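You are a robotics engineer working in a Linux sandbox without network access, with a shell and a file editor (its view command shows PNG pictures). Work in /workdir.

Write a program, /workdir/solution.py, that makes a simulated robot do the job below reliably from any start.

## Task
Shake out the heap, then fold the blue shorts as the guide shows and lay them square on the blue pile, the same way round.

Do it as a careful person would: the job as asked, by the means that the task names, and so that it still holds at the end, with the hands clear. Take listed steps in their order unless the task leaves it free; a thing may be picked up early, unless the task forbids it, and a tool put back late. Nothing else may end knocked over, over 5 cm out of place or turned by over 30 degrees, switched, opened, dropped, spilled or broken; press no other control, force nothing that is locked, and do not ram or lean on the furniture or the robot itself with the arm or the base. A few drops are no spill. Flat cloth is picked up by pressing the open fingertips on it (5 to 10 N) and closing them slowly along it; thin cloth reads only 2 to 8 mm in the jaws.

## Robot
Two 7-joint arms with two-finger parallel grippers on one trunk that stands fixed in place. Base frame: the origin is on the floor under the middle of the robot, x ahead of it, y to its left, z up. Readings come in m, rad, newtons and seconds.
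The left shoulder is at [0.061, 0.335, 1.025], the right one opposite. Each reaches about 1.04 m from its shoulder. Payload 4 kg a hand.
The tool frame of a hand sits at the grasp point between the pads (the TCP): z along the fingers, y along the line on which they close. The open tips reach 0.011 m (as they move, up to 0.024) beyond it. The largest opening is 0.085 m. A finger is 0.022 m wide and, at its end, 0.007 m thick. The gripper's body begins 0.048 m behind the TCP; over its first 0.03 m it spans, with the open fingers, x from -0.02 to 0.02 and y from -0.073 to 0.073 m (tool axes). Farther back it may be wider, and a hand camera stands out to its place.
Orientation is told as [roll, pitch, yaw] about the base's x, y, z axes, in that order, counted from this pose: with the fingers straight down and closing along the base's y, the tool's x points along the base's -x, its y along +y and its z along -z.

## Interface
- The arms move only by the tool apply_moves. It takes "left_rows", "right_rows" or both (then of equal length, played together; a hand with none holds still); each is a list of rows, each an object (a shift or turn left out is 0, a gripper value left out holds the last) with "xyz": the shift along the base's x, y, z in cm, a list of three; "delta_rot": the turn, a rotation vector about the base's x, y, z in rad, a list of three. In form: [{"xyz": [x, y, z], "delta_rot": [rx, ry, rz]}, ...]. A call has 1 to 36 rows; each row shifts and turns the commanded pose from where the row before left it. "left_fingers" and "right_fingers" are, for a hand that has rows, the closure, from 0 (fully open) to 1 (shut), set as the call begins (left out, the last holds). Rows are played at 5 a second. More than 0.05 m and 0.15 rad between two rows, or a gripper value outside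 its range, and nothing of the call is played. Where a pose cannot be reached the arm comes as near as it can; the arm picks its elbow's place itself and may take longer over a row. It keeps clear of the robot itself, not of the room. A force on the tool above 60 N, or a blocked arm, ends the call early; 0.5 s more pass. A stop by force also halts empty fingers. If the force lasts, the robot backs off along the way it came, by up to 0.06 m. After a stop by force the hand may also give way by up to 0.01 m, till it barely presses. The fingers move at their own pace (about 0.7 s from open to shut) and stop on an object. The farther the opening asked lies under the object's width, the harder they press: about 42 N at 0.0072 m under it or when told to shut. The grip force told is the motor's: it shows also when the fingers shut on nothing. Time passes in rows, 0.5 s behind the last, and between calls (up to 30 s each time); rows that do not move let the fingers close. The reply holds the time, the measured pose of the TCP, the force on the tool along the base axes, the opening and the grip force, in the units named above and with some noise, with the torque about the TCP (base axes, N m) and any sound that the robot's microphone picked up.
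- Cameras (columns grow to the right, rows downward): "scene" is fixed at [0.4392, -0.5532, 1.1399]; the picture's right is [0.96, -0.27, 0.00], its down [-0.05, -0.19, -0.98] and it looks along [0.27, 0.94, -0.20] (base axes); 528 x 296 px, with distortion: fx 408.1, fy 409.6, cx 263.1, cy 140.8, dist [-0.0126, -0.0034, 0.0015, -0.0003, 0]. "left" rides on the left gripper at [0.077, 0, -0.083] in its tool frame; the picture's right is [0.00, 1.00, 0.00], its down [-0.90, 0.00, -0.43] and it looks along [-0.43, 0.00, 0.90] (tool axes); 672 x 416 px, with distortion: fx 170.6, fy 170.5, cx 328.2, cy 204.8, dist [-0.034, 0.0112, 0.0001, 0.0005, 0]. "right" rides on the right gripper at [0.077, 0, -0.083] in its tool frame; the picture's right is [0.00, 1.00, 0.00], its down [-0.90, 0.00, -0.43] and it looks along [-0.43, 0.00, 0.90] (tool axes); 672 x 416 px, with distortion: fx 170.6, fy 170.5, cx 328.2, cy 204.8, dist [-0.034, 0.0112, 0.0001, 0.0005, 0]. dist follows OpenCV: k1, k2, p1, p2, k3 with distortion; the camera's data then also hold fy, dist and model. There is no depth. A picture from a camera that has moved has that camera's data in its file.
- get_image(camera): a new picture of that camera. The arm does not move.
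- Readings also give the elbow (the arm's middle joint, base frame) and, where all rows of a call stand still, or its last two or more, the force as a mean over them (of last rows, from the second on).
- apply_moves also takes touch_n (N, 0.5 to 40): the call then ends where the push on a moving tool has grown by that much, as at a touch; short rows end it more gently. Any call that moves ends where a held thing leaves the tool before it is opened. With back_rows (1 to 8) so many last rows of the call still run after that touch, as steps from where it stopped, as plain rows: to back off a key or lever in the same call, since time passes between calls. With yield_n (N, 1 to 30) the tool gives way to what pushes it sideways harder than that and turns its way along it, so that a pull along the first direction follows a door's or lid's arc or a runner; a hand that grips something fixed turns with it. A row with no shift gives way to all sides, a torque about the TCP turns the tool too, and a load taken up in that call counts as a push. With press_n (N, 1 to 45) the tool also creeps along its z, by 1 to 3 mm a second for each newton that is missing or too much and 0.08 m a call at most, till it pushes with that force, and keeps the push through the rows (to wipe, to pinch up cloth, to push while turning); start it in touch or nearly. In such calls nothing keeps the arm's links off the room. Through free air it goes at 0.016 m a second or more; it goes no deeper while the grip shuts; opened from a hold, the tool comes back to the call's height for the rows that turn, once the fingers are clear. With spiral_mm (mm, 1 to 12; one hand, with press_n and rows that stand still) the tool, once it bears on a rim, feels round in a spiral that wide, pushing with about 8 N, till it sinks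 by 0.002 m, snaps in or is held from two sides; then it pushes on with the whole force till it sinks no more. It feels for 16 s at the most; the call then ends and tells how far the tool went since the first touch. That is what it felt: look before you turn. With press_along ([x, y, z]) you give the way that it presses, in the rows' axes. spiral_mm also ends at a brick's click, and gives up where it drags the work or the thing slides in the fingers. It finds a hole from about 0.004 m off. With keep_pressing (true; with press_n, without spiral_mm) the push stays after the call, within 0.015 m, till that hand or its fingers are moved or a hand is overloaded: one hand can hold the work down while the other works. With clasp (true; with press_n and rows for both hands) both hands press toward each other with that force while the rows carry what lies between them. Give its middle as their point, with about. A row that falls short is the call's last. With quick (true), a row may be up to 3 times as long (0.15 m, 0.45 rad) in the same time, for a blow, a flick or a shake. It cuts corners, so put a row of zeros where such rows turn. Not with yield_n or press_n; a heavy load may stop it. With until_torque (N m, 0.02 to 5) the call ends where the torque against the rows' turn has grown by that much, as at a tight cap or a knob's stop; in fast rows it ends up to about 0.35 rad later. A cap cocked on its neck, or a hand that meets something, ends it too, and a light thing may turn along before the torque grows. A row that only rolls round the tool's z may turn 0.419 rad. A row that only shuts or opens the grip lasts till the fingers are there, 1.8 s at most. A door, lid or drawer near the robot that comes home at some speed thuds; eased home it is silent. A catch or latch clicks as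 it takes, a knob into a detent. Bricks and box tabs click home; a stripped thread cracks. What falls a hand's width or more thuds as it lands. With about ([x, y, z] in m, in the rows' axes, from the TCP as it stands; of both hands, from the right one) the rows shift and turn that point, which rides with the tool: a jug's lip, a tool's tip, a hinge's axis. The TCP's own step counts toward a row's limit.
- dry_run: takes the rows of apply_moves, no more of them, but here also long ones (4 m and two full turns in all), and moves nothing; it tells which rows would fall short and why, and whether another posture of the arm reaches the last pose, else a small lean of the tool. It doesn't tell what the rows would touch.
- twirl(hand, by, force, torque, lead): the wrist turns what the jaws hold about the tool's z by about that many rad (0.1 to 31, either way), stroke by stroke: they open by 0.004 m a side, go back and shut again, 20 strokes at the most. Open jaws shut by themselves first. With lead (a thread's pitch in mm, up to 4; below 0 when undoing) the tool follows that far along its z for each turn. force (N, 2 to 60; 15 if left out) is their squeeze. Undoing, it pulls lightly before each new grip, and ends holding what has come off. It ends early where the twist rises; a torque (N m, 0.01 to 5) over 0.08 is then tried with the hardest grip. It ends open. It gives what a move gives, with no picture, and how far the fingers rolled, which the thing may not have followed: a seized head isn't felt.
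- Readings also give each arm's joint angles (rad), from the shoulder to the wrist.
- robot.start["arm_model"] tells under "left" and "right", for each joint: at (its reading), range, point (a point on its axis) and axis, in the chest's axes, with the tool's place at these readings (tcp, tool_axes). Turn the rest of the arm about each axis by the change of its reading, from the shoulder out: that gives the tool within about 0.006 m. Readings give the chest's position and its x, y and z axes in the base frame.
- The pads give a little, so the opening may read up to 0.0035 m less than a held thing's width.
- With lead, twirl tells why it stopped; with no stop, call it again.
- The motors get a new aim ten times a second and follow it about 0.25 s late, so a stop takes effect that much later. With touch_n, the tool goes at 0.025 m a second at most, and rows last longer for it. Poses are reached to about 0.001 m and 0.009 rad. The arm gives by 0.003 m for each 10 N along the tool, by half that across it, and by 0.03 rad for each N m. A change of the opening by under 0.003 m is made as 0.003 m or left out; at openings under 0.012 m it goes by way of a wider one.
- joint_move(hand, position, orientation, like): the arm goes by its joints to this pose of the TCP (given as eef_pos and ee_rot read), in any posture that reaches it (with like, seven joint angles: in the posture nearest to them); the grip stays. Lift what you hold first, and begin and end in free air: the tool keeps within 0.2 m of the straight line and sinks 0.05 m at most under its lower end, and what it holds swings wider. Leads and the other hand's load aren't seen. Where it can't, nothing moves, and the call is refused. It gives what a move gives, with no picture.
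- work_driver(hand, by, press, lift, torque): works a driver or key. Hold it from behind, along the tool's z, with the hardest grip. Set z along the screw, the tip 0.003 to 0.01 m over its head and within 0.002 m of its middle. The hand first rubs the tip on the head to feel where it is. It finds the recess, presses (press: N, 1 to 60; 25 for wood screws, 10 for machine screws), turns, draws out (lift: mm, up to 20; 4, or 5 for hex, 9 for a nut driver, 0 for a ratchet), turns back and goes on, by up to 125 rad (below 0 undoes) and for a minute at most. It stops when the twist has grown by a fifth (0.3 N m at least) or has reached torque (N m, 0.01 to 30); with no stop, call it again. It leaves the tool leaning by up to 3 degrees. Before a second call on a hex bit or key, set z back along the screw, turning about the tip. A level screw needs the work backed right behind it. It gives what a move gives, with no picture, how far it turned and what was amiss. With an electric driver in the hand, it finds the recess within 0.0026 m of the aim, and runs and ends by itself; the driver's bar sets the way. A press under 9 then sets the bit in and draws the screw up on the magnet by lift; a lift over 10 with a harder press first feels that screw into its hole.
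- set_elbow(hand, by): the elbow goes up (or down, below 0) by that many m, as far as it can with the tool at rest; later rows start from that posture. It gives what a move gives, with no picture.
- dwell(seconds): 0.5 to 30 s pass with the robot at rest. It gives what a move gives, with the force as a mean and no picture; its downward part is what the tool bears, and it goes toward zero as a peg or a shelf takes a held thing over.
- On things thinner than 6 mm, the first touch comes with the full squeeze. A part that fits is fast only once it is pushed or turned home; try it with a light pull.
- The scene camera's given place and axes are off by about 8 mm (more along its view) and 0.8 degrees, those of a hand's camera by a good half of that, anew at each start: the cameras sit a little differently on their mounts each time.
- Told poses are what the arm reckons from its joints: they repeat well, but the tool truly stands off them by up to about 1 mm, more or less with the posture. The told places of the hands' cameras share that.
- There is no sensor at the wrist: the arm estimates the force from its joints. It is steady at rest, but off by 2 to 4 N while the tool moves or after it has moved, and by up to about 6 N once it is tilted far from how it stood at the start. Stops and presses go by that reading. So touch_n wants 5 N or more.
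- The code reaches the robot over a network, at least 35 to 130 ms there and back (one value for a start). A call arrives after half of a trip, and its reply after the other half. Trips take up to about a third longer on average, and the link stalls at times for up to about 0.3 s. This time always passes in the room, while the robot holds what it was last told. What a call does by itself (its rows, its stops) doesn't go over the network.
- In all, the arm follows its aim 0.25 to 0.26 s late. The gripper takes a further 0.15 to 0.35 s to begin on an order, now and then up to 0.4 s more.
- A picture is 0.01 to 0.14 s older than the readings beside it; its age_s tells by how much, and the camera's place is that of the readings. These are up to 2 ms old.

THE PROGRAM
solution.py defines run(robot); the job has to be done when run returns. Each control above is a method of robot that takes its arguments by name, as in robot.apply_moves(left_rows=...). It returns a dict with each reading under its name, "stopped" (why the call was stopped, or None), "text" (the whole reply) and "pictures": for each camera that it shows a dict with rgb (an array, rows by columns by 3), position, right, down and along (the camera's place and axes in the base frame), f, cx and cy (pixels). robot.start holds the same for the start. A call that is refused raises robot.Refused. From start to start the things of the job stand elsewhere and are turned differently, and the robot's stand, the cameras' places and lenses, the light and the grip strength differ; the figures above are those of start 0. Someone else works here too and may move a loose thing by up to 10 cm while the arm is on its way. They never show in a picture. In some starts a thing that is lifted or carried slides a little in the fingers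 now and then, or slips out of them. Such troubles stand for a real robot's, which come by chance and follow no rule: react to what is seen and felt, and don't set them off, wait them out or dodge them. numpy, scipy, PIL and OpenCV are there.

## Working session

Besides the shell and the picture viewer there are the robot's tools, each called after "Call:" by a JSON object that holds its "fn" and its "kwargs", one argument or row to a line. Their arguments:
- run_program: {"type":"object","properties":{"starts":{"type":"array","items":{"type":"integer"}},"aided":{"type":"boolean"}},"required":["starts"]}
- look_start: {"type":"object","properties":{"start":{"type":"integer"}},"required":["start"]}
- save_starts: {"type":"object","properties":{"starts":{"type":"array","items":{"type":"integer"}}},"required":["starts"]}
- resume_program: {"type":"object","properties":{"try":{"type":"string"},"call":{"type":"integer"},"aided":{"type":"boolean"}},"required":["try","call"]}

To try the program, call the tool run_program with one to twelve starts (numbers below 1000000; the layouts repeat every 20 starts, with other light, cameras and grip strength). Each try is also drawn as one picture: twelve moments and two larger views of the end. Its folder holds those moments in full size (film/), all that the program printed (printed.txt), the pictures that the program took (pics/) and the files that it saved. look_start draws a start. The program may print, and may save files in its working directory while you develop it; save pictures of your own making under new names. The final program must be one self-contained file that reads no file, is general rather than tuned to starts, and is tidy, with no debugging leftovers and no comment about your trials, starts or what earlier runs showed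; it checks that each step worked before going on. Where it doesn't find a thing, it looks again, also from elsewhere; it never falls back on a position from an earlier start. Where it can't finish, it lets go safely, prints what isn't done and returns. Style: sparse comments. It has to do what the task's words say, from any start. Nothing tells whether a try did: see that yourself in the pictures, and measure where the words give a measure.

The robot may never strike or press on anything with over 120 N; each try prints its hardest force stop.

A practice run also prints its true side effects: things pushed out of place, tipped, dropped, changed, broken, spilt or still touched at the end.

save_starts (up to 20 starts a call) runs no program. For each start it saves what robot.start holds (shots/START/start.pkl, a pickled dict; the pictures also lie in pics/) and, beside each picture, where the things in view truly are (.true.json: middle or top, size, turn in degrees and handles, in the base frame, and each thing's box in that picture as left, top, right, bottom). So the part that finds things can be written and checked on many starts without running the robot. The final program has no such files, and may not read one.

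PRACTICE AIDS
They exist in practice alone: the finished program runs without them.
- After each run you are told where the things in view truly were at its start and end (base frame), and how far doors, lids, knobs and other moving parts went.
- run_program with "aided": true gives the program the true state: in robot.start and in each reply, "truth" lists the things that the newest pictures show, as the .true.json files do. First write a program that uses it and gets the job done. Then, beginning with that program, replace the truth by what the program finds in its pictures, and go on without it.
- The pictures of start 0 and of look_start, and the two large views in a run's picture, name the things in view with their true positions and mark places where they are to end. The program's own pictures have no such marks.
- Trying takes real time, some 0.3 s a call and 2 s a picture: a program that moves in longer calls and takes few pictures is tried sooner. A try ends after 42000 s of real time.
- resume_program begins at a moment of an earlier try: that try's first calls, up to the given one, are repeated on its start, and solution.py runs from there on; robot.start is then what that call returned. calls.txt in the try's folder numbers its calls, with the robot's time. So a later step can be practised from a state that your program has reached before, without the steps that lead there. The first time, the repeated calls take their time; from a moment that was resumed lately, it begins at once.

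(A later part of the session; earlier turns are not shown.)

View /workdir/v/b.png

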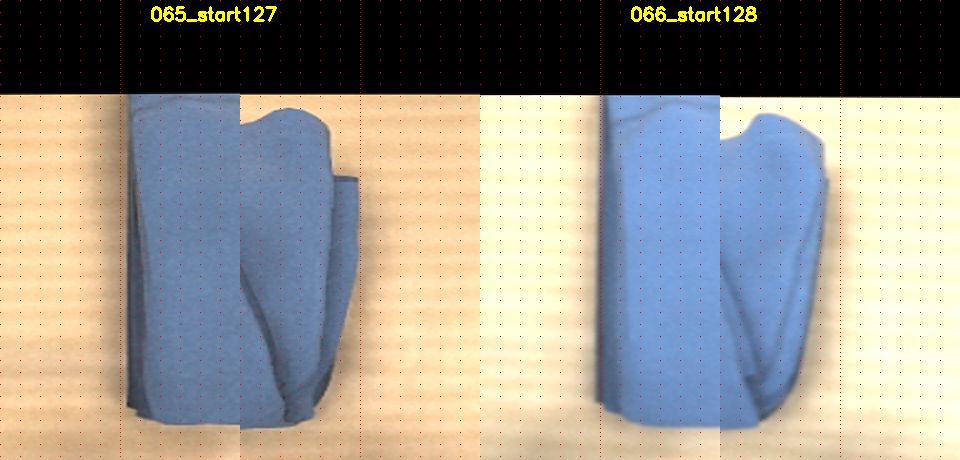

